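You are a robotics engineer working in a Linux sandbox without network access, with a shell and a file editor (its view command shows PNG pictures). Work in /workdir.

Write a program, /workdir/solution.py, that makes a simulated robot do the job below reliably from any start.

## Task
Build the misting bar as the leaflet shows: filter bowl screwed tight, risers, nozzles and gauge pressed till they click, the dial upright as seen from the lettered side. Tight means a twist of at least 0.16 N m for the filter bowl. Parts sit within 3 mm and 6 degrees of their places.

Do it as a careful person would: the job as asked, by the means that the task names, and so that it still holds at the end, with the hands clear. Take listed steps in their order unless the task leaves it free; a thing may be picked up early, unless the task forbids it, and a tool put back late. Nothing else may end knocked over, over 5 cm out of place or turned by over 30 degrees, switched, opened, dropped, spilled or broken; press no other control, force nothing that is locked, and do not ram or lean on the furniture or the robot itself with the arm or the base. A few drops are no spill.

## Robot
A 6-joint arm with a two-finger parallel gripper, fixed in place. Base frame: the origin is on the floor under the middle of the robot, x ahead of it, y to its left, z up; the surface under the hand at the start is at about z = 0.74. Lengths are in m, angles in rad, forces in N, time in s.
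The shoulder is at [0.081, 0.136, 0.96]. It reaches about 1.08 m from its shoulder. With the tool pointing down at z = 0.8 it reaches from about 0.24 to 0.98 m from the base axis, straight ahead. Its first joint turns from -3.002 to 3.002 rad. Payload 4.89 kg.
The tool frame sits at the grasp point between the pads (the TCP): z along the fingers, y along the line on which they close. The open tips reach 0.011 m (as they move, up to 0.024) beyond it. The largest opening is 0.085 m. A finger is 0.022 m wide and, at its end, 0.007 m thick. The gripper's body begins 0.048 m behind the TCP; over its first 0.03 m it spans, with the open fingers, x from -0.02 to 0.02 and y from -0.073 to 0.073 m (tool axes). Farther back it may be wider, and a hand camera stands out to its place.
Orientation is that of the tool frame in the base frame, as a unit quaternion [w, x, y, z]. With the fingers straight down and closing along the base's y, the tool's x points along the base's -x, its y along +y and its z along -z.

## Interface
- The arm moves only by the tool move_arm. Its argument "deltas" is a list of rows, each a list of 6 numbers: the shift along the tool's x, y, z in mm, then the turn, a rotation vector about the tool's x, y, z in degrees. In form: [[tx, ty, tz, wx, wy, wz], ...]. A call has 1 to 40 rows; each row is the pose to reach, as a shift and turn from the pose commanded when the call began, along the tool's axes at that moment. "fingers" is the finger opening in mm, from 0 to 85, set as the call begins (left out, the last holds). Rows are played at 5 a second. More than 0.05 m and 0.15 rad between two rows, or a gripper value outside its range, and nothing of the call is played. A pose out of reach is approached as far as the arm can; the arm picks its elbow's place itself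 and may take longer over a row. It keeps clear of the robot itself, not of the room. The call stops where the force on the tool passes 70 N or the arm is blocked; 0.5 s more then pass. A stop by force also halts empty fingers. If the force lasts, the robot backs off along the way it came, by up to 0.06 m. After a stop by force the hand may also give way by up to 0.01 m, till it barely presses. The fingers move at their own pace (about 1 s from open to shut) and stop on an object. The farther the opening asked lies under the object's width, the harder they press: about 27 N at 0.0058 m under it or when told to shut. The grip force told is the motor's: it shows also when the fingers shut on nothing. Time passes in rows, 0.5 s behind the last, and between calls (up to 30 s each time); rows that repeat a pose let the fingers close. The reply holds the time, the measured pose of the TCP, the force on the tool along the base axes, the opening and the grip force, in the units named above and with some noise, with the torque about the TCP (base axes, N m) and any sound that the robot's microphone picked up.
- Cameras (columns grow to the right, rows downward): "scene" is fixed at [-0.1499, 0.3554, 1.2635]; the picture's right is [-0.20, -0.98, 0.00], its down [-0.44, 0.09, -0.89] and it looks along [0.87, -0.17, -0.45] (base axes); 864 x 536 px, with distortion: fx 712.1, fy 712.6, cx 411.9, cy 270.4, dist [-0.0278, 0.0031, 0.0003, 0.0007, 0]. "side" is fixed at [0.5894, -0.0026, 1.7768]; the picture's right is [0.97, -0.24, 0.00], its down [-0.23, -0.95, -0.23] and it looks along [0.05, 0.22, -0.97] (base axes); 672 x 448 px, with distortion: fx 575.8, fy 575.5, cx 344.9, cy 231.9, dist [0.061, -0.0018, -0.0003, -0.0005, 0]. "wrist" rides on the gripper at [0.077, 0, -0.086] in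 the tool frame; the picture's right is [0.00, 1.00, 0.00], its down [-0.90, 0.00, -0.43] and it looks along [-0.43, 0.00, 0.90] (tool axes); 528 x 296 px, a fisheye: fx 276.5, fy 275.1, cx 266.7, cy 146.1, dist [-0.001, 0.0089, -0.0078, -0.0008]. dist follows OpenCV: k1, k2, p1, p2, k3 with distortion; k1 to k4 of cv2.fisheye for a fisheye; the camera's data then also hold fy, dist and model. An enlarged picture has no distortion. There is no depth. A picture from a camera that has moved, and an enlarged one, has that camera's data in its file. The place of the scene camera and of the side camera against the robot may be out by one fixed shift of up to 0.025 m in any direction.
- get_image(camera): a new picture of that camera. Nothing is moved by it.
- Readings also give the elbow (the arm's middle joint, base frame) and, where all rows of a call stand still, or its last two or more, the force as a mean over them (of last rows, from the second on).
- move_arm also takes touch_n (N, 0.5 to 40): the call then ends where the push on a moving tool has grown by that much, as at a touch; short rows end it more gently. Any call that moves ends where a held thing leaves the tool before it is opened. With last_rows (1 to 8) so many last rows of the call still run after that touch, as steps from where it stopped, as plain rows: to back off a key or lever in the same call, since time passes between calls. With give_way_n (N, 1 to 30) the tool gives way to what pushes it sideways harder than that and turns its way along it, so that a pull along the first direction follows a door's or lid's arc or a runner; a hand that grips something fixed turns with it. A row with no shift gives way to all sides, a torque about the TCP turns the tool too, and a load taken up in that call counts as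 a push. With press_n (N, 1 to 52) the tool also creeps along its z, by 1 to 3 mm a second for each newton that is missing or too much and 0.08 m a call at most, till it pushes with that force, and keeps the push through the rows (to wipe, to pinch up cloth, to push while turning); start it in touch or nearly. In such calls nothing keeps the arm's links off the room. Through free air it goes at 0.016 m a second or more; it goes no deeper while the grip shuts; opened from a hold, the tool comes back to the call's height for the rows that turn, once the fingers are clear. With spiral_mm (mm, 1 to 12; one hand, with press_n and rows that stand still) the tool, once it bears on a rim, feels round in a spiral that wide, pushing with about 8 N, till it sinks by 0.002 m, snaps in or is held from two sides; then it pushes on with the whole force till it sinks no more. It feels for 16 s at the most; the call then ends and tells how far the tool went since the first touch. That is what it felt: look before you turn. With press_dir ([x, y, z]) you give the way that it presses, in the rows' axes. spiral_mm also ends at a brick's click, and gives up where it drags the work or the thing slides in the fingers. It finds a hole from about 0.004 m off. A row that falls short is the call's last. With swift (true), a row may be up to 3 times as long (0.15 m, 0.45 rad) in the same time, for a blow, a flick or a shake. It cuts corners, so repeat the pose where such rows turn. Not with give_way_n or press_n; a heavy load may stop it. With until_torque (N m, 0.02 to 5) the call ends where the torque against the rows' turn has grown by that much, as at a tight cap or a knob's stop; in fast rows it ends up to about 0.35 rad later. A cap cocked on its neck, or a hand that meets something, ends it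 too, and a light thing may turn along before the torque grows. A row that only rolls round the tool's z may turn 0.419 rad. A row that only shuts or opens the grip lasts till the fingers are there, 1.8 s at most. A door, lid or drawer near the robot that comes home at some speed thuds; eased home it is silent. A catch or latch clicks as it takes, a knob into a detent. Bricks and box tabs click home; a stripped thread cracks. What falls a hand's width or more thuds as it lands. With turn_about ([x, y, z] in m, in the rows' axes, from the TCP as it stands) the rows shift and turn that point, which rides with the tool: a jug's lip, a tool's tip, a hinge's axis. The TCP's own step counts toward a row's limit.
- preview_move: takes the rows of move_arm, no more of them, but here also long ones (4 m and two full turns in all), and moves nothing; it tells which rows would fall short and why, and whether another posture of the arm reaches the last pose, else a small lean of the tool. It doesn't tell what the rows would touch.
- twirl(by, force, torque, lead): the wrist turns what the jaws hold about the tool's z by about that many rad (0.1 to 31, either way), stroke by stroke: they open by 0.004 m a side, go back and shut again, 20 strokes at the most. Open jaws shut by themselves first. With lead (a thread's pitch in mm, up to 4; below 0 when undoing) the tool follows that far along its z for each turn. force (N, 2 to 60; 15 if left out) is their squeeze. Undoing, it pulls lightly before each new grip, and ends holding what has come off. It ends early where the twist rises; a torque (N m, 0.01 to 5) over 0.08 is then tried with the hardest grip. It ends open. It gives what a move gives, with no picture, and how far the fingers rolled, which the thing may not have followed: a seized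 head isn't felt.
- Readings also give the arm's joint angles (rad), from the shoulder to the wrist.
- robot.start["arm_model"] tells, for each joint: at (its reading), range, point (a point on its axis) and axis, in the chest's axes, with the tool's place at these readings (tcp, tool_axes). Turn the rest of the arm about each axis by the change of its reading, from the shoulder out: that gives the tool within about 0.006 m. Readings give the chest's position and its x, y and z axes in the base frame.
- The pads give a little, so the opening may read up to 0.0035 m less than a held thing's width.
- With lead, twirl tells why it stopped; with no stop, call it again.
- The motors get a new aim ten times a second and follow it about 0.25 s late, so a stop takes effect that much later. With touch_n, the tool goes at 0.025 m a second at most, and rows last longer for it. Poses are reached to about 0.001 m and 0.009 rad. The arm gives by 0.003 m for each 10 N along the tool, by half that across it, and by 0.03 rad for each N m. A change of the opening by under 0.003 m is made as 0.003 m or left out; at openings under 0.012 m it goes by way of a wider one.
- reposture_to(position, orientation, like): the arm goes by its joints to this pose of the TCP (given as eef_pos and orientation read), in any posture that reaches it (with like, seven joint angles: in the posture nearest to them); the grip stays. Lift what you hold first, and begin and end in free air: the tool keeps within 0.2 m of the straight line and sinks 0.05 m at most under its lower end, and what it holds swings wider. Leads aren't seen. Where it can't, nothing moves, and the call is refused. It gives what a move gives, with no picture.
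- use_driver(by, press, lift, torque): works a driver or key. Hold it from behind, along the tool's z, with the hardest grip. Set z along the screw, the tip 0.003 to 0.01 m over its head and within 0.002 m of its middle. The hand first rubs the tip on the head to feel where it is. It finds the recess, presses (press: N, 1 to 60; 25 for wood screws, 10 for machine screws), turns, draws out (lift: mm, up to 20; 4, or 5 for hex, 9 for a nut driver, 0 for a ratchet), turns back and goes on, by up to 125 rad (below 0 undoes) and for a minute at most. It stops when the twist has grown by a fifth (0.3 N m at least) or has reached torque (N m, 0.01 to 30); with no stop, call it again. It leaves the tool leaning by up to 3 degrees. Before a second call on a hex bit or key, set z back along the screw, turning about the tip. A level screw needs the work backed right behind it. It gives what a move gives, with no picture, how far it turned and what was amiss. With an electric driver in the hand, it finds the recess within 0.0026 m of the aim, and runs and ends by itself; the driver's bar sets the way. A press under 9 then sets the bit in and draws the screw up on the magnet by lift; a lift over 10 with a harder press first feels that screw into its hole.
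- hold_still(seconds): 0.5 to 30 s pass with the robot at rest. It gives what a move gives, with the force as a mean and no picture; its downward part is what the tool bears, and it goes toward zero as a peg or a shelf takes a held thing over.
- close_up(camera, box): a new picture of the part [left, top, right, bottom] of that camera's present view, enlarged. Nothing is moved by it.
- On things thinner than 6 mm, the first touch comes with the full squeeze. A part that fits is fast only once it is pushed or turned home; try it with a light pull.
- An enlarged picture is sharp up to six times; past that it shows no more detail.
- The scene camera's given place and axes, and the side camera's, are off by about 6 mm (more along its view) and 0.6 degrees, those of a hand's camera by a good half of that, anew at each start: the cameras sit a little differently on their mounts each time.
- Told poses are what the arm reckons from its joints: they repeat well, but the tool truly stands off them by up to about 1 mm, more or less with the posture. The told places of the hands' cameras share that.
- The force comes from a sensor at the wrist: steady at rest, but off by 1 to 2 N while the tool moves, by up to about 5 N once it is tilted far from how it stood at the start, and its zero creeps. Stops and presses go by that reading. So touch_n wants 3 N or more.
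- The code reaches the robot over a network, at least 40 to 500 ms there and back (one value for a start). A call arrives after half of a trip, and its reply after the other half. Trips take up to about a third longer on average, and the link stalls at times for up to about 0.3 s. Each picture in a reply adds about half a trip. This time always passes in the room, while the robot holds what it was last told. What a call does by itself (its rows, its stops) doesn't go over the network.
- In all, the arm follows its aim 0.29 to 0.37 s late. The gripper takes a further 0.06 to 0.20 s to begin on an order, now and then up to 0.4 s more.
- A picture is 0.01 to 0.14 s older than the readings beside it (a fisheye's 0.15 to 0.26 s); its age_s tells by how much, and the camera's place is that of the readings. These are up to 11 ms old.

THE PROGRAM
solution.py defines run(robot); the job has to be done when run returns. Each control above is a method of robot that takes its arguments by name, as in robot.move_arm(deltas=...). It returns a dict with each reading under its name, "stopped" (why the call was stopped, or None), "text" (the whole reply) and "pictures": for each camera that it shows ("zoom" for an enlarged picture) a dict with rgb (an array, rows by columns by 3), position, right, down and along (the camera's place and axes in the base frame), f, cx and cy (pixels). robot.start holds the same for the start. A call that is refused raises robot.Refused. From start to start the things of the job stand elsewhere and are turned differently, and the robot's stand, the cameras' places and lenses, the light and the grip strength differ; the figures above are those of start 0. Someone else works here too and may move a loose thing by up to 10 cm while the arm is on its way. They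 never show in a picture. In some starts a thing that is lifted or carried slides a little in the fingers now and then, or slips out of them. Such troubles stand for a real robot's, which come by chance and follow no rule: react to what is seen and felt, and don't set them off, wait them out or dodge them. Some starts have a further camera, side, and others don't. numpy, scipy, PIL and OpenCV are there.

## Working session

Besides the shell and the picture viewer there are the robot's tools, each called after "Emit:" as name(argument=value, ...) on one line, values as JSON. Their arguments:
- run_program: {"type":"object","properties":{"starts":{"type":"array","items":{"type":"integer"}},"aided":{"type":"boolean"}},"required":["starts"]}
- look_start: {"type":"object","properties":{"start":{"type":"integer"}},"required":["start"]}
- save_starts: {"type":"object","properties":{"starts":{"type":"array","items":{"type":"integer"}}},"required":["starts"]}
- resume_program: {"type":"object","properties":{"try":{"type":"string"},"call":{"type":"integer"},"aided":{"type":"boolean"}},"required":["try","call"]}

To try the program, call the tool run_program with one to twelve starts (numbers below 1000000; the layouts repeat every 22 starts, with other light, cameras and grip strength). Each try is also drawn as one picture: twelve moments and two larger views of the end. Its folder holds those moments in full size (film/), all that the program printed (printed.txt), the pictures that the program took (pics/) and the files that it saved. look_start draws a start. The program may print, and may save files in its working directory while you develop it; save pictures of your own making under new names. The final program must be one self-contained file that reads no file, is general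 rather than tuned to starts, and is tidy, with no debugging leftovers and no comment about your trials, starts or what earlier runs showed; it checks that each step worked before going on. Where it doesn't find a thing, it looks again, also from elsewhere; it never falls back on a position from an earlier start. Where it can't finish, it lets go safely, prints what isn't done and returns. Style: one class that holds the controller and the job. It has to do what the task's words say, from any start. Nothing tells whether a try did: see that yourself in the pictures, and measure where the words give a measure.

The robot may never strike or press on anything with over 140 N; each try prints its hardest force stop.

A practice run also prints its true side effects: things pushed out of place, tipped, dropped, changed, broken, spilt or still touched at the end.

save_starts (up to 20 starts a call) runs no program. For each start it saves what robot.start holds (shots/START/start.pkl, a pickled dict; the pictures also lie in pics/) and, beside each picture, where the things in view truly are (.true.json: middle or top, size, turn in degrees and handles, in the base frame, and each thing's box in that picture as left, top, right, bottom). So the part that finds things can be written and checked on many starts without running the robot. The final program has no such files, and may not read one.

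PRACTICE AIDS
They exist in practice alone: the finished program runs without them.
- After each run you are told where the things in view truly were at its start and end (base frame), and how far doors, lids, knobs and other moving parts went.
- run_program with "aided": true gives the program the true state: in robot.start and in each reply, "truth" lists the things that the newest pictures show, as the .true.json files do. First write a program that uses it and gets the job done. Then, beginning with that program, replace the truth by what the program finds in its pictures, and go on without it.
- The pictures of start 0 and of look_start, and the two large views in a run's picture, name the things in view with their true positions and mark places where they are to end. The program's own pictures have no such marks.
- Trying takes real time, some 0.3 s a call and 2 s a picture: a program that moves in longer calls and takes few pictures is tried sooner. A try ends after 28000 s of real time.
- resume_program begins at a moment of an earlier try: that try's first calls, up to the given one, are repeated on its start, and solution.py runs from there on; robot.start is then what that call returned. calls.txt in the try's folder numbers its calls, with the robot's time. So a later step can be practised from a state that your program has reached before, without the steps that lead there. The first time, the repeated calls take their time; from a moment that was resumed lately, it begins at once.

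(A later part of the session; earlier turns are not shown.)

```bash
cd /workdir && sed -n 830,1250p core.py
```

```text
    def promise(self, part):
        """A part's score, less something for each time that a close look at that spot has found nothing."""
        return part.score - 0.2 * sum(np.linalg.norm(middle(part) - spot) < 0.012 for spot in self.empty_spots)

    def find_parts(self, names, pictures):
        """Adds to the known parts those of the given names that the pictures show; a name may come more than once."""
        for name in dict.fromkeys(names):
            found = []
            for paint, height in SHAPES[name].keys:
                for point in self.sightings(pictures, paint, SHAPES[name]):
                    if sum(self.promise(part) > 0.65 for part in found) >= names.count(name):
                        break
                    taken = any(self.gap_to(part, point) < 0.002 and part.score > 0.6 for part in found)
                    if not taken and self.solids(point) > 0.001 and not self.on_map(self.clutter, point):
                        found += filter(self.plausible, [self.recognise(name, point, height * MM, pictures)])
            found.sort(key=self.promise, reverse=True)
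            for _ in range(names.count(name)):
                found = [part for part in found if self.plausible(part)]
                self.parts, found = self.parts + found[:1], found[1:]

    # ---- mapping what else is in the way ----

    def on_map(self, layer, points):
        cells = np.rint((((points - self.origin) @ self.axes)[..., :2] - MAP_CORNER) / CELL).astype(int)
        column, row = np.moveaxis(np.clip(cells, 0, [len(MAP_X) - 1, len(MAP_Y) - 1]), -1, 0)
        return layer[row, column]

    def hidden(self, pictures, heights):
        """For each height, the cells that no picture sees through to the bare table or to a known thing."""
        corners = np.mgrid[-1:2:2, -1:2:2, -1:2:2].reshape(3, -1).T
        hidden = np.ones((len(heights), len(MAP_Y), len(MAP_X)), bool)
        for picture in pictures:
            bare = (picture.classes & WOOD > 0) & (picture.tones[..., 1] + picture.tones[..., 2] > -0.07)
            bare = (bare & (picture.tones[..., 0] > -0.35)).astype(np.uint8)
            known = [box.middle + corners * box.half @ box.axes.T for box in self.body + self.racks]
            known += [self.samples(part, picture.position)[:, :3] for part in self.fittings + self.parts]
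            for pixels, depth in (self.project(picture, points) for points in known):
                if depth.min() > 0.05:
                    outline = cv2.convexHull(pixels.astype(np.int32))
                    cv2.polylines(cv2.fillConvexPoly(bare, outline, 1), [outline], True, 1, 9)
            bare = cv2.erode(bare * np.isinf(picture.near), np.ones((3, 3)))
            bare = cv2.morphologyEx(bare, cv2.MORPH_OPEN, np.ones((9, 9)))
            hidden &= [self.flatten(picture, bare, height) == 0 for height in heights]
        return hidden

    def find_clutter(self, pictures):
        """Marks the cells that lie off the table or under big things such as the leaflet."""
        hidden = self.hidden(pictures, [0.0])[0]
        self.clutter = cv2.morphologyEx(hidden.astype(np.uint8), cv2.MORPH_OPEN, np.ones((17, 17))) > 0
        self.table_end = MAP_X[np.sum(~hidden, axis=0) * CELL > 0.15].max()
        self.table_front = MAP_Y[np.sum(~hidden, axis=1) * CELL > 0.25].min()

    def map_obstacles(self, pictures):
        """Works out the distance to everything on the table that is neither the manifold, a rack nor a part."""
        x, y = np.meshgrid(MAP_X, MAP_Y)
        heights = np.arange(0, CLUTTER_TOP, 2 * CELL)
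        blocked = self.hidden(pictures, heights) & (y > self.table_front + 0.015) & (x < self.table_end - 0.015)
        footprint = ndimage.binary_opening(blocked[0] & blocked[1], np.ones((5, 5)))
        near = ndimage.distance_transform_edt(~footprint) * CELL < 0.045
        for level, height in enumerate(heights):
            blocked[level] &= near if height < 0.14 else blocked[level - 1]
        # The leaflet stands behind the manifold and leans back from its lower edge.
        labels = ndimage.label(self.clutter & (y > 0.04) & (y < 0.3) & (x < self.table_end - 0.015))[0]
        behind = labels[(labels > 0) & (np.abs(x) < 0.2)]
        if len(behind) * CELL ** 2 > 0.005:
            leaflet = labels == np.bincount(behind).argmax()
            columns = leaflet.any(axis=0)
            slope, offset = stats.theilslopes(MAP_Y[leaflet.argmax(axis=0)][columns], MAP_X[columns], method="joint")[:2]
            above = heights[:, None, None] > 0.012 + LEAFLET_SLOPE * (y - offset - slope * x)
            blocked &= ~(above & (ndimage.distance_transform_edt(~leaflet) * CELL < 0.05))
        blocked = ndimage.binary_opening(blocked, np.ones((1, 2, 2)))[:, ::2, ::2]
        self.distances = ndimage.distance_transform_edt(~blocked).astype(np.float32) * 2 * CELL - CELL

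    # ---- surveying ----

    def fixed_views(self):
        """Pictures from the cameras in the room, and then from the hand as it turns on the spot."""
        for camera, shot in self.robot.start["pictures"].items():
            if camera != "wrist":
                box = [0, 0, *shot["rgb"].shape[1::-1]]
                yield self.develop(self.call("close_up", camera=camera, box=box)["pictures"]["zoom"])
        for roll in (0.0, -1.4, -2.8, 1.4, 2.8):
            self.follow(self.between([self.q, np.r_[self.q[:5], roll]]), fingers=OPEN / MM)
            yield self.photo(self.p + self.R @ [0, 0, 0.3], 0.5)

    def find_manifold(self):
        """Spots the manifold from afar and makes sure of it from above; returns that picture."""
        self.shift(max(TABLE_Z + 0.34 - self.p[2], 0) * UP, 0.04)
        for picture in self.fixed_views():
            for _ in range(3):
                score, origin, axes = self.spot_manifold(picture)
                if score < 0.17:
                    break
                self.place_manifold(origin, axes)
                if np.isfinite(picture.near).any() and score > 0.28 and self.register([picture], 0.012) > 0.2:
                    return picture
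                self.viewpoint(self.origin, 0.46, self.axes @ [0, -0.5, 1], 0.0)
                picture = self.photo(self.origin, 0.36)
        raise RuntimeError("the manifold is nowhere to be seen")

    def sweep(self):
        """Looks at the whole bench from many sides; yields each picture."""
        for (x, y), lean, roll in SURVEY:
            if self.viewpoint(self.bench(x, y), 0.46, self.axes @ np.r_[lean, 1], roll):
                yield self.photo(self.bench(x, y), 0.30)

    def survey(self):
        """Learns where the manifold, the racks, the parts and all else stand, and how the hand camera sits."""
        views, close_ups = [self.find_manifold()], []
        self.wood = views[0].wood
        self.find_clutter(views)
        for view in self.sweep():
            views.append(view)
            if len(views) < 4:
                self.find_clutter(views)
            ports = min(self.bench(np.array([-0.1, 0.09]), 0, BAR_TOP), key=lambda p: np.linalg.norm(p - self.p))
            if 2 < len(views) < 10:
                close_ups.append(self.photo(ports, 0.09))
        if self.register(views + close_ups, 0.014, [0.003] * 3 + [0.006] * 3) < 0.3:
            raise RuntimeError("the manifold cannot be measured")
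        self.find_racks(views)
        self.find_clutter(views)
        self.find_parts(KIT, views)
        self.map_obstacles(views)

    def remeasure(self):
        """Measures the manifold anew: it stands loose on the table, and work on it can shift it."""
        before, self.disturbed = self.bar, False
        for slack in (0.005, 0.014):
            spot, direction = self.fittings[2].foot, self.bar.axes @ [0, -0.5, 1]
            pictures = [self.photo(spot, 0.14) for roll in (-1.5, 1.5) if self.viewpoint(spot, 0.3, direction, roll)]
            if self.register(pictures, slack, lift=0.01 * MM) > 0.4:
                return
            self.place_manifold(before.origin, before.axes)
            self.viewpoint(before.origin, 0.46, direction, 0.0)
            score, origin, axes = self.spot_manifold(self.photo(before.origin, 0.36))
            if score > 0.1:
                self.place_manifold(np.r_[origin[:2], before.origin[2]], axes)
        self.place_manifold(before.origin, before.axes)

    def forget(self, part):
        """Drops a part from the known ones, and notes where to look for it."""
        self.parts = [other for other in self.parts if other is not part]
        self.last_seen = np.r_[middle(part)[:2], self.origin[2]]
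        self.held = None if part is self.held else self.held

    @contextmanager
    def without(self, part, *stand_ins):
        """Leaves a part out of the known ones for a while."""
        known, self.parts = self.parts, [other for other in self.parts if other is not part] + list(stand_ins)
        try:
            yield
        finally:
            self.parts = known

    def loose(self, name):
        return [part for part in self.parts if part.name == name and not part.seated]

    def take_stock(self, pictures):
        """Forgets loose parts that the pictures no longer show in their places, and looks for all that are missing."""
        for part in [part for part in self.parts if not part.seated or part.name == "strainer"
                     and self.solids(middle(part) + 0.02 * UP) > 0]:
            showing = [picture for picture in pictures if self.lookup(picture, middle(part), picture.near)[1]]
            if len(showing) > 1 and self.suits([part], showing, 0.002) < 0.35:
                self.forget(part)
        missing = list(KIT)
        for part in self.parts:
            missing.remove(part.name)
        self.find_parts(missing, pictures)

    def locate(self, name):
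        """A loose part of this name. Where a part has gone missing, it looks there first, and then everywhere."""
        if self.last_seen is not None:
            spot, self.last_seen, pictures = self.last_seen, None, []
            for lean in ((0, -0.7), (0.5, 0.2), (-0.5, 0.2), (0, 0)):
                if self.viewpoint(spot, 0.34, self.axes @ np.r_[lean, 1]):
                    pictures.append(self.photo(spot, 0.19))
            self.take_stock(pictures)
            self.last_seen = None
        if not self.loose(name):
            self.take_stock(list(self.sweep()))
        if not self.loose(name):
            raise RuntimeError("it is nowhere to be seen")
        return max(self.loose(name), key=self.promise)

    def laid_flat(self, part, pictures):
        """The part fitted as lying on the table, if that suits the pictures about as well; else the part as it is."""
        axis = unit(part.axis * [1, 1, 0] + 1e-9)
        centre = np.r_[middle(part)[:2], self.origin[2] + part.shape.radius]
        if part.name == "bowl" or abs(part.axis[2]) > 0.15 or abs(middle(part)[2] - centre[2]) > 0.003:
            return part
        flat = piece(part.name, centre - axis * part.shape.length / 2, axis)
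        flat.score = self.fit([flat], pictures, [0.003, 0.003, 0.0002, 0.001, 0.001, 0.1], 0.003)
        return flat if flat.score > part.score - 0.04 else part

    def study(self, part, first=None):
        """Measures a part anew, in any pose, from here and from a little aside; returns the pictures."""
        radius = part.shape.length / 2 + 0.02
        pictures = [first or self.photo(middle(part), radius)]
        shifts = np.array([(0, 1, 0), (0, -1, 0), (1, 0, 0), (-1, 0, 0)]) @ self.R.T * [0.045, 0.045, 0] + 0.02 * UP
        q = self.postures(self.p + shifts, np.repeat(self.R[None], len(shifts), 0))
        best = np.argmax(self.clearance(q, OPEN, reach=0.015) - 0.0001 * np.arange(len(q)))
        if np.all(np.isfinite(q[best])) and self.travel(q[best], OPEN):
            pictures.append(self.photo(middle(part), radius))
        with self.without(part):
            found = piece(part.name, part.foot, part.axis)
            found.score = self.fit([found], pictures, [0.004] * 3 + [0.1] * 3, 0.008)
            height = part.shape.keys[0][1] * MM
            found = max(found, self.recognise(part.name, found.foot + height * found.axis, height, pictures),
                        key=lambda trial: self.credit(trial) + 0.03 * trial.axis[2])
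            found = self.laid_flat(found, pictures)
            present = self.credit(found) and min(self.suits([found], [picture], 0) for picture in pictures) > 0.4
        if not present:
            self.forget(part)
            self.empty_spots.append(middle(part))
            raise RuntimeError("it is not where it was")
        part.foot, part.axis, part.score = found.foot, found.axis, found.score
        return pictures

    # ---- planning grasps ----

    def grasps(self, form):
        """Ways to hold a shape across its axis: its foot and axis in the tool frame, and how firm the hold is."""
        grid = np.meshgrid(np.radians(np.arange(-165, 181, 15)), np.array([-7.5, -4, 0, 4, 7.5]) * MM,
                           np.array([0.5, 2, 3.5, 5, 6.5, 8, 10, 13, 18]) * MM, form.grips)
        angle, aside, deep, grip = (g.ravel() for g in grid)
        axis = np.stack([np.sin(angle), 0 * angle, -np.cos(angle)], -1)
        foot = np.stack([aside, 0 * aside, self.tip(form.girth) - deep], -1) - grip[:, None] * axis
        heights = np.arange(0.25, form.length / MM, 0.5) * MM
        line = foot[:, None] + heights[:, None] * axis[:, None]
        back = self.tip(form.girth) - line[..., 2]
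        on_pad = np.minimum.reduce([0.011 - np.abs(line[..., 0]), back, 0.037 - back])
        excess = np.interp(heights, form.h, form.r) - form.girth / 2
        contact = np.sum(np.clip(on_pad / 0.005, 0, 1) * (np.abs(excess) < 0.3 * MM), axis=1) * 0.5 * MM
        keep = (contact > 2 * MM) & ~np.any((on_pad > -0.003) & (excess > 0.3 * MM), axis=1)
        keep &= (grip == form.grips[0]) | (aside == 0) & (np.abs(axis[:, 0]) > 0.6)
        firm = np.sqrt(np.minimum(contact / min(contact.max(), 0.02), 1)) - 8 * np.abs(aside)
        firm -= 2 * np.abs(deep - 0.013) + 0.3 * (grip != form.grips[0])
        if form is SHAPES["gauge"]:
            firm -= 0.4 * ~self.faces_lens(axis)
        return Record(foot=foot[keep], axis=axis[keep], firm=firm[keep], central=(aside == 0)[keep] & (deep[keep] > 0.009))

    @staticmethod
    def faces_lens(axis):
        """Whether the hand camera can see the top of a part that is held with this axis in the tool frame."""
        return axis @ unit(LENS) > 0.4

    def poses(self, grasps, foot, axis):
        """Tool poses for each grasp, at each azimuth about the axis, of a part that is placed thus."""
        first = across(axis)[0] if abs(axis[2]) < 0.9 else unit(np.cross(axis, np.cross(self.R[:, 1], axis)))
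        y = turn(AZIMUTHS[:, None] * axis) @ first
        world = np.stack([np.cross(y, axis), y, 0 * y + axis], -1)
        inner = np.reshape(grasps.axis, (-1, 3))
        y = unit([0, 1, 0] - inner * inner[:, 1:2])
        R = world @ np.stack([np.cross(y, inner), y, inner], -2)[:, None]
        return foot - (R @ np.reshape(grasps.foot, (-1, 1, 3, 1)))[..., 0], R

    @staticmethod
    def uprightness(R):
        """Zero for a tool that points straight down, less as it leans, and minus infinity where it leans too far."""
        return np.where(R[..., 2, 2] < -0.2, -0.3 * np.arccos(np.clip(-R[..., 2, 2], -1, 1)) ** 2, -np.inf)

    def ease(self, p, R, part, opening, rise, placed=True):
        """How well tool poses suit closing on the part, and rising from there: 0 at best, minus infinity at worst."""
        size, p, R = p.shape[:-1], p.reshape(-1, 3), R.reshape(-1, 3, 3)
        ease, closed = self.uprightness(R), min(part.shape.girth, opening)
        lowest = p[:, 2] + R[:, 2, 2] * self.tip(closed) - np.abs(R[:, 2, :2]) @ [0.011, closed / 2 + 0.007]
        ease[lowest < TABLE_Z] = -np.inf
        rows = np.flatnonzero(np.isfinite(ease))
        low, high = self.postures(p[rows], R[rows]), self.postures(p[rows] + rise * UP, R[rows])
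        gap = np.where(np.abs(high - low).sum(axis=1) < 2, 1.0, -1.0)
        for q, width, skip in ((low, opening, [] if placed else [part]), (low, closed, [part]),
                               ((low + high) / 2, opening, [part]), (high, opening, [part])):
            good = gap > 0.8 * MM
            if good.any():
                gap[good] = np.minimum(gap[good], self.clearance(q[good], width, skip, 0.005))
        strain = np.maximum(0.6 - high[:, 2], 0) + np.maximum(np.abs(low[:, 4] - 1.5) - 0.8, 0)
        strain += 0.3 * sum(np.abs(high - q).max(axis=1) < 0.3 for q in self.dead_ends)
        cost = 1.2 * (1 - gap / 0.005) ** 2 + strain + 0.02 * np.abs(high - self.q).sum(axis=1)
        ease[rows] -= np.where(gap > 0.8 * MM, cost, np.inf)
        return ease.reshape(size)

    def rests(self, part):
        """Poses in which the part could lie in the open; those with its top toward the robot come first."""
        spots = self.bench(*np.meshgrid(MAP_X[::4], MAP_Y[MAP_Y > self.table_front + 0.07][::4])).reshape(-1, 3)
        free = np.minimum.reduce([self.solids(spots + 0.01 * UP, [part], 0.08), self.room(spots + 0.01 * UP),
                                  self.room(spots + 0.1 * UP) - 0.06])
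        merit = free - 0.15 * np.abs(np.linalg.norm((spots - SHOULDER)[:, :2], axis=1) - 0.62)
        merit -= 0.02 * np.linalg.norm(spots - part.foot, axis=1)
        places = []
        for _ in range(3):
            places.append(np.r_[spots[np.argmax(merit), :2], TABLE_Z + part.shape.radius])
            merit[np.linalg.norm(spots - places[-1], axis=1) < 0.1] = -np.inf
        rests = []
        for angles in ([0], [50, -50], [100, -100], [180]):
            for place in places:
                axes = heading(np.arctan2(*(SHOULDER - place)[1::-1]) + np.radians(angles))
                rests += [piece(part.name, place - axis * part.shape.length / 2, axis) for axis in axes]
        return rests

    def leaning(self, rest, pitch):
        """A pose with one end raised from a lying one, so that a part which is let go in it falls into the other."""
        axis = np.cos(pitch) * rest.axis + np.sin(pitch) * UP
        part = piece(rest.name, rest.foot + (rest.axis - axis) * rest.shape.length * (pitch < 0), axis)
        part.foot[2] += self.origin[2] - underside(part)
        return part

    def choose(self, part, goal, least=-np.inf, lift=MM):
        """The best grasp that takes the part to this height over the goal, if there is one of the least merit."""
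        grasps, best = self.grasps(part.shape), None
        p, R = self.poses(grasps, part.foot, part.axis)
        goal_p, goal_R = self.poses(grasps, goal.foot + lift * UP, goal.axis)
        bound = grasps.firm + self.uprightness(R).max(axis=1) + self.uprightness(goal_R).max(axis=1)
        for spare, handicap in ((0.014, 0.0), (0.008, 0.1)):
            opening = 2 * part.shape.radius + spare
            for rows in np.array_split(np.argsort(-bound), 16):
                rows = rows[bound[rows] - handicap > least + 0.15]
                if not len(rows):
                    break
                lifting = self.ease(p[rows], R[rows], part, opening, HOVER)
                merit = grasps.firm[rows] + lifting.max(axis=1) - handicap
                good = merit > least
                merit[good] += self.ease(goal_p[rows[good]], goal_R[rows[good]], part, part.shape.girth + 0.01,
                                         part.shape.entry + 0.02, False).max(axis=1)
                if merit.max() > least:
                    least, pose = merit.max(), (rows[np.argmax(merit)], np.argmax(lifting[np.argmax(merit)]))
                    best = Record(p=p[pose], R=R[pose], opening=opening, merit=least, goal=goal)
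        return best

    def plan(self, part, goal):
        """A grasp that takes the part to its goal, or else to a rest from which it can be taken better; or None."""
        best = self.choose(part, goal)
        least = best.merit if best else -np.inf
        if least > -0.3:
            return best
        for rest in self.rests(part):
            there = self.choose(part, self.leaning(rest, -0.42 * (part.axis[2] < -0.7)), least + 0.3, 0.006)
            if there:
                with self.without(part, rest):
                    onward = self.choose(rest, goal, least + 0.3)
                merit = min(there.merit, onward.merit) - 0.3 if onward else min(there.merit, 0) - 1.5
                if merit > least:
                    best, least = there, merit
                if onward and onward.merit > min(there.merit, -0.3):
                    break
        return best

    # ---- handling ----

    def go(self, p, R, width):
        """Travels to a tool pose; one that cannot be reached is avoided from then on."""
        q = self.postures(p[None], R[None])[0]
        if not (np.all(np.isfinite(q)) and self.travel(q, width)):
            self.dead_ends.append(q)
            raise RuntimeError("the way is blocked")

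    def shift(self, offset, step=0.015, **options):
        return self.play(*self.line(self.aim[0] + offset, self.aim[1], step), **options)

    def wait(self, rows=1, **options):
        return self.play(*(np.repeat(pose[None], rows, 0) for pose in self.aim), **options)

    def over(self, p, R):
        """The lowest point well over a tool pose at which the hand has room to open wide."""
        points = p + np.r_[HOVER:0.17:0.02, 0.04, 0.02, 0.0][:, None] * UP
        q = self.postures(points, np.repeat(R[None], len(points), 0))
        return points[np.argmax(self.clearance(q, OPEN, [self.held], 0.01))]

    def rise(self):
        """Lifts the hand straight up into free air."""
        self.play(*self.line(self.over(*self.aim), self.aim[1], 0.015))

    def zero_load(self):
        self.tare, self.load = self.tare + self.load, np.zeros(6)

    def unload(self):
        """Backs off by as much as the arm has given under its load."""
        for least in (4, 7, 7):
            force = self.load[:3] @ self.R
            if np.linalg.norm(force) > least:
                self.shift(self.R @ (force * [0.2, 0.2, 0.4]) * MM, 0.01)

    def clasp(self, part, p, R, opening):
        """Comes down on the part from above with the fingers open, and closes them on it."""
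        self.go(p + HOVER * UP, R, opening)
        self.zero_load()
        if not self.play(*self.line(p, R, 0.005), touch_n=6):
            if self.p[2] - p[2] > 0.003:
                raise RuntimeError("the fingers met something")
            self.shift(0.001 * UP)
        self.close(part, opening)

    def close(self, part, opening):
        self.wait(fingers=0)
        if abs(self.width + 0.0005 - part.shape.girth) > 0.003:
            self.wait(2)
        if abs(self.width + 0.0005 - part.shape.girth) > 0.003:
            self.wait(fingers=opening / MM)
            raise RuntimeError("the fingers did not close on it")
        self.take_up(part, part)

    def take_up(self, part, seen):
        """Notes that the part is in the fingers, in the pose that was seen but centred between them."""
        axis, pinch = unit(seen.axis @ self.R * [1, 0, 1]), nearest(seen, self.p + 0.01 * self.R[:, 2])
        foot = (pinch - self.p) @ self.R * [1, 0, 1] - (pinch - seen.foot) @ seen.axis * axis
        self.held, self.grip = part, Record(foot=foot, axis=axis)
        part.foot, part.axis = self.p + self.R @ foot, self.R @ axis

    def lift(self):
        """Lifts what is in the fingers, gently at first; lets go of it if it turns out to be fast on something."""
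        p = self.aim[0] + LIFT * np.linspace(0.2, 1, 10)[:, None] ** 2 * UP
        if not self.play(p, np.repeat(self.aim[1][None], len(p), 0), touch_n=8):
            self.disturbed = True
            self.release()
            raise RuntimeError("it does not come away")

    def release(self):
        """Lets go without pushing or pulling, and lifts the hand clear."""
        self.unload()
        part, self.held = self.held, None
```

```bash
cd /workdir && sed -n 1250,1673p core.py
```

```text
        part, self.held = self.held, None
        self.wait(fingers=(part.shape.girth + 0.01) / MM)
        self.rise()

    def way_out(self, part):
        """The side to which a lying part has to roll the least before it is easy to grasp."""
        best, best_way = -np.inf, None
        for way in np.array([[1], [-1]]) * across(part.axis)[0]:
            for distance in (0.01, 0.02, 0.035, 0.05, 0.07):
                moved = piece(part.name, part.foot + distance * way, part.axis)
                skin = self.samples(moved, middle(moved) + UP)[:, :3]
                if np.minimum(self.solids(skin, [part]), self.room(skin)).min() < 0:
                    break
                with self.without(part, moved):
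                    plan = self.choose(moved, moved, best + 15 * distance)
                if plan:
                    best, best_way = plan.merit - 15 * distance, way
        return best_way

    def roll_free(self, part):
        """Rolls a lying part under the shut fingertips, away from whatever is too close to it."""
        side, centre = self.way_out(part) if abs(part.axis[2]) < 0.7 else None, middle(part)
        if side is None:
            raise RuntimeError("there is no way to grasp it")
        grid = np.meshgrid(np.radians([0, 15, 30, 45, 60]), AZIMUTHS[::2], AZIMUTHS[::6], np.array([-4, -1, 2]) * MM)
        lean, azimuth, yaw, ahead = (g.ravel() for g in grid)
        R = turn(lean[:, None] * heading(azimuth)) @ turn(yaw[:, None] * UP) @ np.stack([np.cross(UP, side), side, -UP], -1)
        edge = np.column_stack([-np.tanh(R[:, 2, :2] * 8) * [0.011, 0.007], 0 * lean + self.tip(0)])
        p = centre + part.shape.girth / 2 * UP + ahead[:, None] * side - (R @ edge[..., None])[..., 0]
        ease = self.ease(p, R, part, 0.0, 0.03, False) - 30 * ahead
        if not np.isfinite(ease).any():
            raise RuntimeError("there is no room to roll it free")
        best = np.argmax(ease)
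        travel = 0.5 * part.shape.radius - ahead[best]
        self.wait(fingers=0)
        self.go(p[best] + 0.03 * UP, R[best], 0.0)
        self.zero_load()
        self.shift(-0.034 * UP, 0.002, touch_n=4)
        self.shift(2 * travel * side, 0.003, press_n=5, press_dir=(-UP @ self.R).tolist())
        self.shift(0.03 * UP, 0.005)
        part.foot = part.foot + travel * side

    def pick(self, part, goal):
        """Measures the part from close by and lifts it; returns the pose that this grasp can take it to."""
        plan = self.plan(part, goal)
        for attempt in range(7):
            if plan:
                self.go(self.over(plan.p, plan.R), plan.R, OPEN)
            else:
                self.viewpoint(middle(part), 0.22, UP)
            self.study(part)
            plan = self.plan(part, goal)
            if plan is None or plan.merit < -0.6 and abs(part.axis[2]) < 0.5 and attempt < 2 and self.hemmed_in(part):
                self.roll_free(part)
                plan = self.plan(part, goal)
            elif np.trace(self.R.T @ plan.R) > 1 + 2 * np.cos(0.6) or attempt > 2:
                self.clasp(part, plan.p, plan.R, plan.opening)
                self.lift()
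                return plan.goal
        raise RuntimeError("there is no way to grasp it")

    def hemmed_in(self, part):
        """Whether something is in the way of a finger on either side of a lying part."""
        beside = np.array([[1], [-1]]) * across(part.axis)[0] * (part.shape.radius + 0.008)
        return self.solids(middle(part) + beside, [part], 0.02).min() < 0.012

    def check_grip(self):
        """Looks whether the held part has slid in the fingers; returns the picture and the pose that it shows.

        Only edges count, since the fingers shade the part's colours. The clear bowl has too few of them.
        """
        part = self.held
        picture = self.photo(middle(part), part.shape.length / 2 + 0.015)
        picture.classes = ~np.zeros_like(picture.classes)
        pivot = nearest(part, self.p + 0.01 * self.R[:, 2])

        def merit(trial):
            slide = np.linalg.norm(nearest(trial, pivot) - pivot) + abs((trial.foot - part.foot) @ part.axis)
            return trial.score - 5 * slide - 0.2 * np.linalg.norm(trial.axis - part.axis)

        with self.without(part):
            still = piece(part.name, part.foot, part.axis)
            still.score = self.fit([still], [picture], [0.0005] * 3 + [0.005] * 3, 0.001, self.R, pivot=pivot)
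            trials = [piece(part.name, pivot + depth * unit(pivot - picture.position) + swing @ (part.foot - pivot),
                            swing @ part.axis) for depth in (-0.005, 0.0, 0.005)
                      for swing in turn(np.radians(np.arange(-20, 21, 5))[:, None] * self.R[:, 1])]
            for trial in trials:
                trial.score = self.suits([trial], [picture], 0.009)
            trials = sorted(trials, key=merit)[-4:]
            for trial in trials:
                spread = [0.004, 0.0007, 0.004, 0.005, 0.05, 0.005]
                trial.score = self.fit([trial], [picture], spread, 0.009, self.R, pivot=pivot)
        best = max(trials, key=merit)
        picture.still, picture.best = still, best  # DEV
        if merit(best) < still.score + 0.05 or part.name == "bowl":
            return picture, still
        self.take_up(part, best)
        return picture, best

    def bring(self, goal, height, lift=MM):
        """Carries the held part to this height over the goal, however it has come to sit in the fingers."""
        part = self.held
        for _ in range(4):
            p, R = self.poses(self.grip, goal.foot + lift * UP, goal.axis)
            ease = self.ease(p[0], R[0], part, part.shape.girth + 0.01, height, False)
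            if not np.isfinite(ease).any():
                raise RuntimeError("it sits badly in the fingers")
            self.go(p[0, np.argmax(ease)] + (height - lift) * UP, R[0, np.argmax(ease)], self.width)
            view = self.check_grip()
            if np.linalg.norm(part.foot - goal.foot - height * UP) < 0.008 and part.axis @ goal.axis > np.cos(0.15):
                return view
        raise RuntimeError("it keeps moving in the fingers")

    def lower(self, goal, height, step, **options):
        """Moves the held part in a straight line to this height over the goal; True if nothing stopped it."""
        R = turn(np.cross(self.aim[1] @ self.grip.axis, goal.axis)) @ self.aim[1]
        return self.play(*self.line(goal.foot + height * UP - R @ self.grip.foot, R, step), **options)

    def lay_down(self, rest):
        self.bring(rest, 0.025, 0.006)
        self.zero_load()
        self.lower(rest, -0.003, 0.002, touch_n=3)
        self.release()

    def press(self, force, rows=8, **options):
        return self.wait(rows, press_n=force, press_dir=(-UP @ self.R).tolist(), **options)

    def insert(self, goal, stop):
        """Slides the held part onto its seat, to this height over it, feeling for the way in if it lands on the rim.

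        A part that stalls half way is askew or has slid in the fingers; it is let go, so that it settles.
        """
        part, entry = self.held, self.held.shape.entry
        view = self.bring(goal, entry + 0.02)
        if part.name == "gauge" and self.faces_lens(self.grip.axis):
            swing = turn(self.dial_error(*view) * UP)
            R = swing @ turn(np.cross(part.axis, UP)) @ self.R
            p = goal.foot - R @ self.grip.foot
            if self.ease(p, R, part, part.shape.girth + 0.01, entry + 0.02, False) > -1.0:
                self.go(p + (entry + 0.02) * UP, R, self.width)
        self.lower(goal, entry + 0.008, 0.006)
        self.zero_load()
        self.clicked, self.screwed = False, 0.0
        self.lower(goal, stop, 0.003, touch_n=5)
        for options in (None, {}, {"spiral_mm": 4}):
            if options is not None:
                self.press(7, 5, **options)
            height = part.foot[2] - goal.foot[2]
            if self.clicked or height < stop + 0.007:
                return
            if options is not None and height < min(0.7 * entry, stop + 0.014):
                return self.release()
        raise RuntimeError("it does not go in")

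    def swivel(self, part, angle, step=0.14, **options):
        """Turns the hand about the part's upright axis."""
        swings = turn(np.linspace(0, angle, int(abs(angle) / step) + 2)[1:, None] * UP)
        return self.play(part.foot + swings @ (self.aim[0] - part.foot), swings @ self.aim[1], **options)

    def grip_to_turn(self, part, angle, opening):
        """Grips the part on its seat such that it can be turned; returns how much of the angle one stroke allows."""
        grasps = self.grasps(part.shape)
        p, R = (pose[grasps.central] for pose in self.poses(grasps, part.foot, UP))
        ease = self.ease(p, R, part, opening, HOVER)
        q = self.joints(p.reshape(-1, 3), R.reshape(-1, 3, 3)).reshape(*ease.shape, 6)
        way, best = int(np.sign(angle)) or 1, (-np.inf, None, 0)
        smooth = np.abs(np.roll(q, -way, 1) - q).sum(axis=2) < 1.5
        for steps in range(1, min(int(abs(angle) / AZIMUTHS[1]) + 2, 20)):
            ease = np.where(smooth, np.minimum(ease, np.roll(ease, -way, 1)), -np.inf)
            reach = min(steps * AZIMUTHS[1], abs(angle))
            merit = grasps.firm[grasps.central, None] + ease + 0.5 * np.log(reach + 0.01)
            if merit.max() > best[0]:
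                best = merit.max(), np.unravel_index(merit.argmax(), merit.shape), way * reach
        if best[1] is None:
            raise RuntimeError("there is no room to turn it")
        self.clasp(part, p[best[1]], R[best[1]], opening)
        return best[2]

    def push(self, part):
        """Presses the part home from above with the shut fingertips."""
        angle = np.radians([0, 15, -15, 30, -30])
        axis = np.stack([np.sin(angle), 0 * angle, -np.cos(angle)], -1)
        touch = np.stack([-0.005 * np.sign(angle), 0 * angle, 0 * angle + self.tip(0)], -1)
        p, R = self.poses(Record(foot=touch - part.shape.length * axis, axis=axis), part.foot, UP)
        ease = self.ease(p, R, part, 0.0, 0.04, False)
        if not np.isfinite(ease).any():
            raise RuntimeError("there is no room to push it")
        best = np.unravel_index(ease.argmax(), ease.shape)
        self.wait(fingers=0)
        self.go(p[best] + 0.03 * UP, R[best], 0.0)
        self.zero_load()
        self.shift(-0.036 * UP, 0.002, touch_n=4)
        self.press(36 if part.shape.clicks else 8, 12)
        self.unload()
        self.rise()

    # ---- the job ----

    def dial_error(self, picture, gauge):
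        """The turn about the vertical that would set the dial upright, read from its red needle."""
        first = unit(np.cross(np.cross(gauge.axis, self.bar.axes[:, 0]), gauge.axis))
        grid = np.mgrid[-140:141, -140:141].transpose(1, 2, 0) * 0.1 * MM
        face = gauge.foot + gauge.shape.length * gauge.axis + grid @ [first, np.cross(gauge.axis, first)]
        tint, seen = self.lookup(picture, face, picture.tones[..., 1])
        seen &= np.linalg.norm(grid, axis=2) < 0.014
        red = tint[seen] - np.median(tint[seen]) if seen.mean() > 0.4 else np.zeros(1)
        if np.percentile(red, 99.5) < 0.08:
            raise RuntimeError("its dial cannot be read")
        spots = grid[seen][red > 0.45 * np.percentile(red, 99.5)]
        way = cv2.fitLine((spots / MM).astype(np.float32), cv2.DIST_HUBER, 0.3, 0.001, 0.001)[:2, 0]
        way = way * np.sign(way @ spots.mean(axis=0))
        return (NEEDLE - np.arctan2(way[1], way[0]) + np.pi) % (2 * np.pi) - np.pi

    def set_dial(self, gauge, goal):
        """Turns the gauge in its port, before it is pressed home, until the dial is upright."""
        for _ in range(12):
            if self.held and self.faces_lens(self.grip.axis):
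                error = self.dial_error(*self.check_grip())
                if abs(error) < np.radians(1.5):
                    return
                if abs(error) < 0.2:
                    self.swivel(gauge, error)
                    continue
                self.release()
            else:
                if self.held:
                    self.release()
                self.viewpoint(middle(gauge), 0.2, UP)
                error = self.dial_error(self.study(gauge)[0], gauge)
            gauge.foot, gauge.axis = goal.foot + MM * UP, UP
            self.swivel(gauge, self.grip_to_turn(gauge, error, gauge.shape.girth + 0.012))
            if abs(error) < 0.1 and not self.faces_lens(self.grip.axis):
                return
        raise RuntimeError("its dial does not come upright")

    def tighten(self, bowl, goal):
        """Screws the bowl down, stroke by stroke, until it resists with more than the twist that is asked for.

        The twist is taken from how the load falls as the fingers open, since the sensor's zero moves with the wrist.
        """
        if self.held:
            self.release()
        opening = bowl.shape.girth + 0.02
        bowl.foot, bowl.axis = goal.foot + THREAD_DEPTH * UP, UP
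        stroke = self.grip_to_turn(bowl, -2 * np.pi, opening)
        start, self.disturbed = self.aim, True
        for _ in range(60):
            self.zero_load()
            step = 0.14 if self.screwed - stroke < 0.9 * THREAD_ANGLE else 0.07
            if not self.swivel(bowl, stroke, step, until_torque=1.2 * TIGHT):
                for _ in range(4):
                    if self.twist(bowl) < 1.6 * TIGHT:
                        self.swivel(bowl, -0.035)
            self.wait(2)
            twist, self.held = self.twist(bowl), None
            self.wait(fingers=opening / MM)
            self.wait(2)
            back = np.arctan2(np.cross(self.R[:, 1], start[1][:, 1])[2], start[1][:, 1] @ self.R[:, 1])
            back = (back + 0.3) % (2 * np.pi) - 0.3
            self.screwed += back
            if twist - self.twist(bowl) > TIGHT:
                return self.rise()
            if self.screwed > 2 * THREAD_ANGLE:
                break
            bowl.foot, bowl.axis = goal.foot + THREAD_DEPTH * UP, UP
            self.swivel(bowl, back)
            self.play(*self.line(*start, 0.01))
            self.close(bowl, opening)
        self.screwed = 0.0
        raise RuntimeError("it does not come tight")

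    def twist(self, part):
        """The torque on the hand about the part's upright axis."""
        return self.load[5] + np.cross(self.p - part.foot, self.load[:3])[2]

    def captive(self):
        """Whether the held part, which has not clicked, resists a light pull or a push to either side."""
        self.unload()
        self.shift(0.004 * UP, 0.002)
        self.clicked = self.load[2] < -7
        pushes = []
        for way in () if self.clicked else (0.003, -0.006, 0.003):
            self.shift(way * self.R[:, 1], 0.002)
            self.wait(2)
            pushes.append(self.load[:3] @ self.R[:, 1])
        self.shift(-0.003 * UP, 0.002)
        return self.clicked or pushes[1] - pushes[0] > 3

    @staticmethod
    def upright_on(part, goal):
        """Whether the part stands in its seat, home or not."""
        offset = part.foot - goal.foot
        return np.hypot(*offset[:2]) < 0.005 and part.axis[2] > np.cos(0.12) and abs(offset[2]) < 0.011

    def secure(self, part, goal):
        """Takes a part that is in its seat the rest of the way, lets go of it and checks that it is home."""
        if part.name == "bowl":
            self.tighten(part, goal)
            if self.screwed > 0.75 * THREAD_ANGLE:
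                part.foot, part.axis, part.seated = goal.foot, UP, True
                return
        elif part.name == "gauge" and not self.clicked:
            self.set_dial(part, goal)
        for force in (22, 28):
            if self.held and part.shape.clicks and not self.clicked:
                self.press(force)
        if self.held and part.shape.clicks and not self.clicked and not self.captive():
            self.lift()
            self.set_aside()
            raise RuntimeError("it missed its seat")
        if self.held:
            self.release()
        for pushes in range(3):
            self.wait(fingers=OPEN / MM)
            pressed = self.clicked or pushes or not part.shape.clicks
            part.foot, part.axis = goal.foot, UP
            glance = self.photo(middle(part), part.shape.length / 2 + 0.02)
            part.score = self.suits([part], [glance], 0.002)
            if part.score < 0.6 or part.name == "bowl" or part.shape.clicks and not self.clicked:
                self.study(part, glance)
            if not self.upright_on(part, goal):
                raise RuntimeError("it is not in its seat")
            if pressed and part.foot[2] - goal.foot[2] < 0.003:
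                part.foot, part.axis, part.seated = goal.foot, UP, True
                return
            if part.name == "bowl" or pushes == 2:
                raise RuntimeError("it is not home")
            self.push(part)

    def install(self, goal):
        """Tries to fit a part of the goal's kind in the goal's pose, and ends with an empty hand.

        A part that stands in its seat but will not go home is taken out again at every other try.
        """
        name, failures, stubborn = goal.name, 0, False
        stop = {"bowl": THREAD_DEPTH - 0.001, "gauge": 0.004}.get(name, -0.001)
        self.clicked = False
        for _ in range(8):
            fitting = False
            try:
                if self.held and failures > 1:
                    failures = 0
                    self.set_aside()
                if self.disturbed and not self.held:
                    self.remeasure()
                part = self.held or self.locate(name)
                part = next((other for other in self.loose(name) if self.upright_on(other, goal)), part)
                stubborn = not self.held and not stubborn and self.upright_on(part, goal)
                if not self.held and not stubborn:
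                    reached = self.pick(part, goal)
                    if reached is not goal:
                        self.lay_down(reached)
                        continue
                fitting = True
                if self.held:
                    self.insert(goal, stop)
                return self.secure(part, goal)
            except RuntimeError as trouble:
                print(f"{name}: {trouble}")
                failures += 1
                self.disturbed |= fitting
                self.back_off(goal)
        if self.held:
            self.set_aside()

    def back_off(self, goal):
        """Gets the hand into free air after a step went wrong; a part that is in its seat is left there."""
        try:
            if self.held and self.upright_on(self.held, goal):
                self.release()
            elif self.clearance(self.q[None], self.width, [self.held], laden=bool(self.held))[0] < 0.02:
                self.rise()
        except RuntimeError as trouble:
            print(f"{goal.name}: {trouble}")

    def set_aside(self):
        """Lays the held part down in the open."""
        part = self.held
        rests = [(self.leaning(rest, pitch), 0.02 * k + 0.3 * abs(pitch))
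                 for k, rest in enumerate(self.rests(part)) for pitch in (0, -0.5, 0.5, 1.0)]
        ease = [self.ease(*self.poses(self.grip, rest.foot + 0.006 * UP, rest.axis), part, part.shape.girth + 0.01,
                          0.03, False).max() - cost for rest, cost in rests]
        rest = rests[np.argmax(ease)][0]
        self.lay_down(rest)
        if abs(rest.axis[2]) > 0.1:
            self.forget(part)

    def undone(self, goals):
        return [goal for goal in goals
                if not any(part.seated and part.name == goal.name and self.upright_on(part, goal) for part in self.parts)]

    def build(self):
        """Goes through the steps in their order; where one fails, it looks over the whole bench and tries again."""
        for attempt in range(3):
            if attempt:
                self.take_stock(list(self.sweep()))
            for step in self.steps:
                for goal in self.undone(step):
                    self.install(goal)
                if self.undone(step):
                    break
            else:
                return

    def work(self):
        """Does the job, leaves the hand empty and clear, and tells what is not done."""
        for stage in (self.survey, self.build):
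            try:
                stage()
            except Exception as trouble:
                print(f"Stopped: {trouble}")
                break
        try:
            if self.held:
                self.set_aside()
            self.rise()
        except RuntimeError as trouble:
            print(f"While clearing away: {trouble}")
        missing = [goal.name for step in self.steps for goal in self.undone(step)]
        print(f"Not fitted: {', '.join(missing)}." if missing else "The misting bar is built.")


def run(robot):
    Assembler(robot).work()
```

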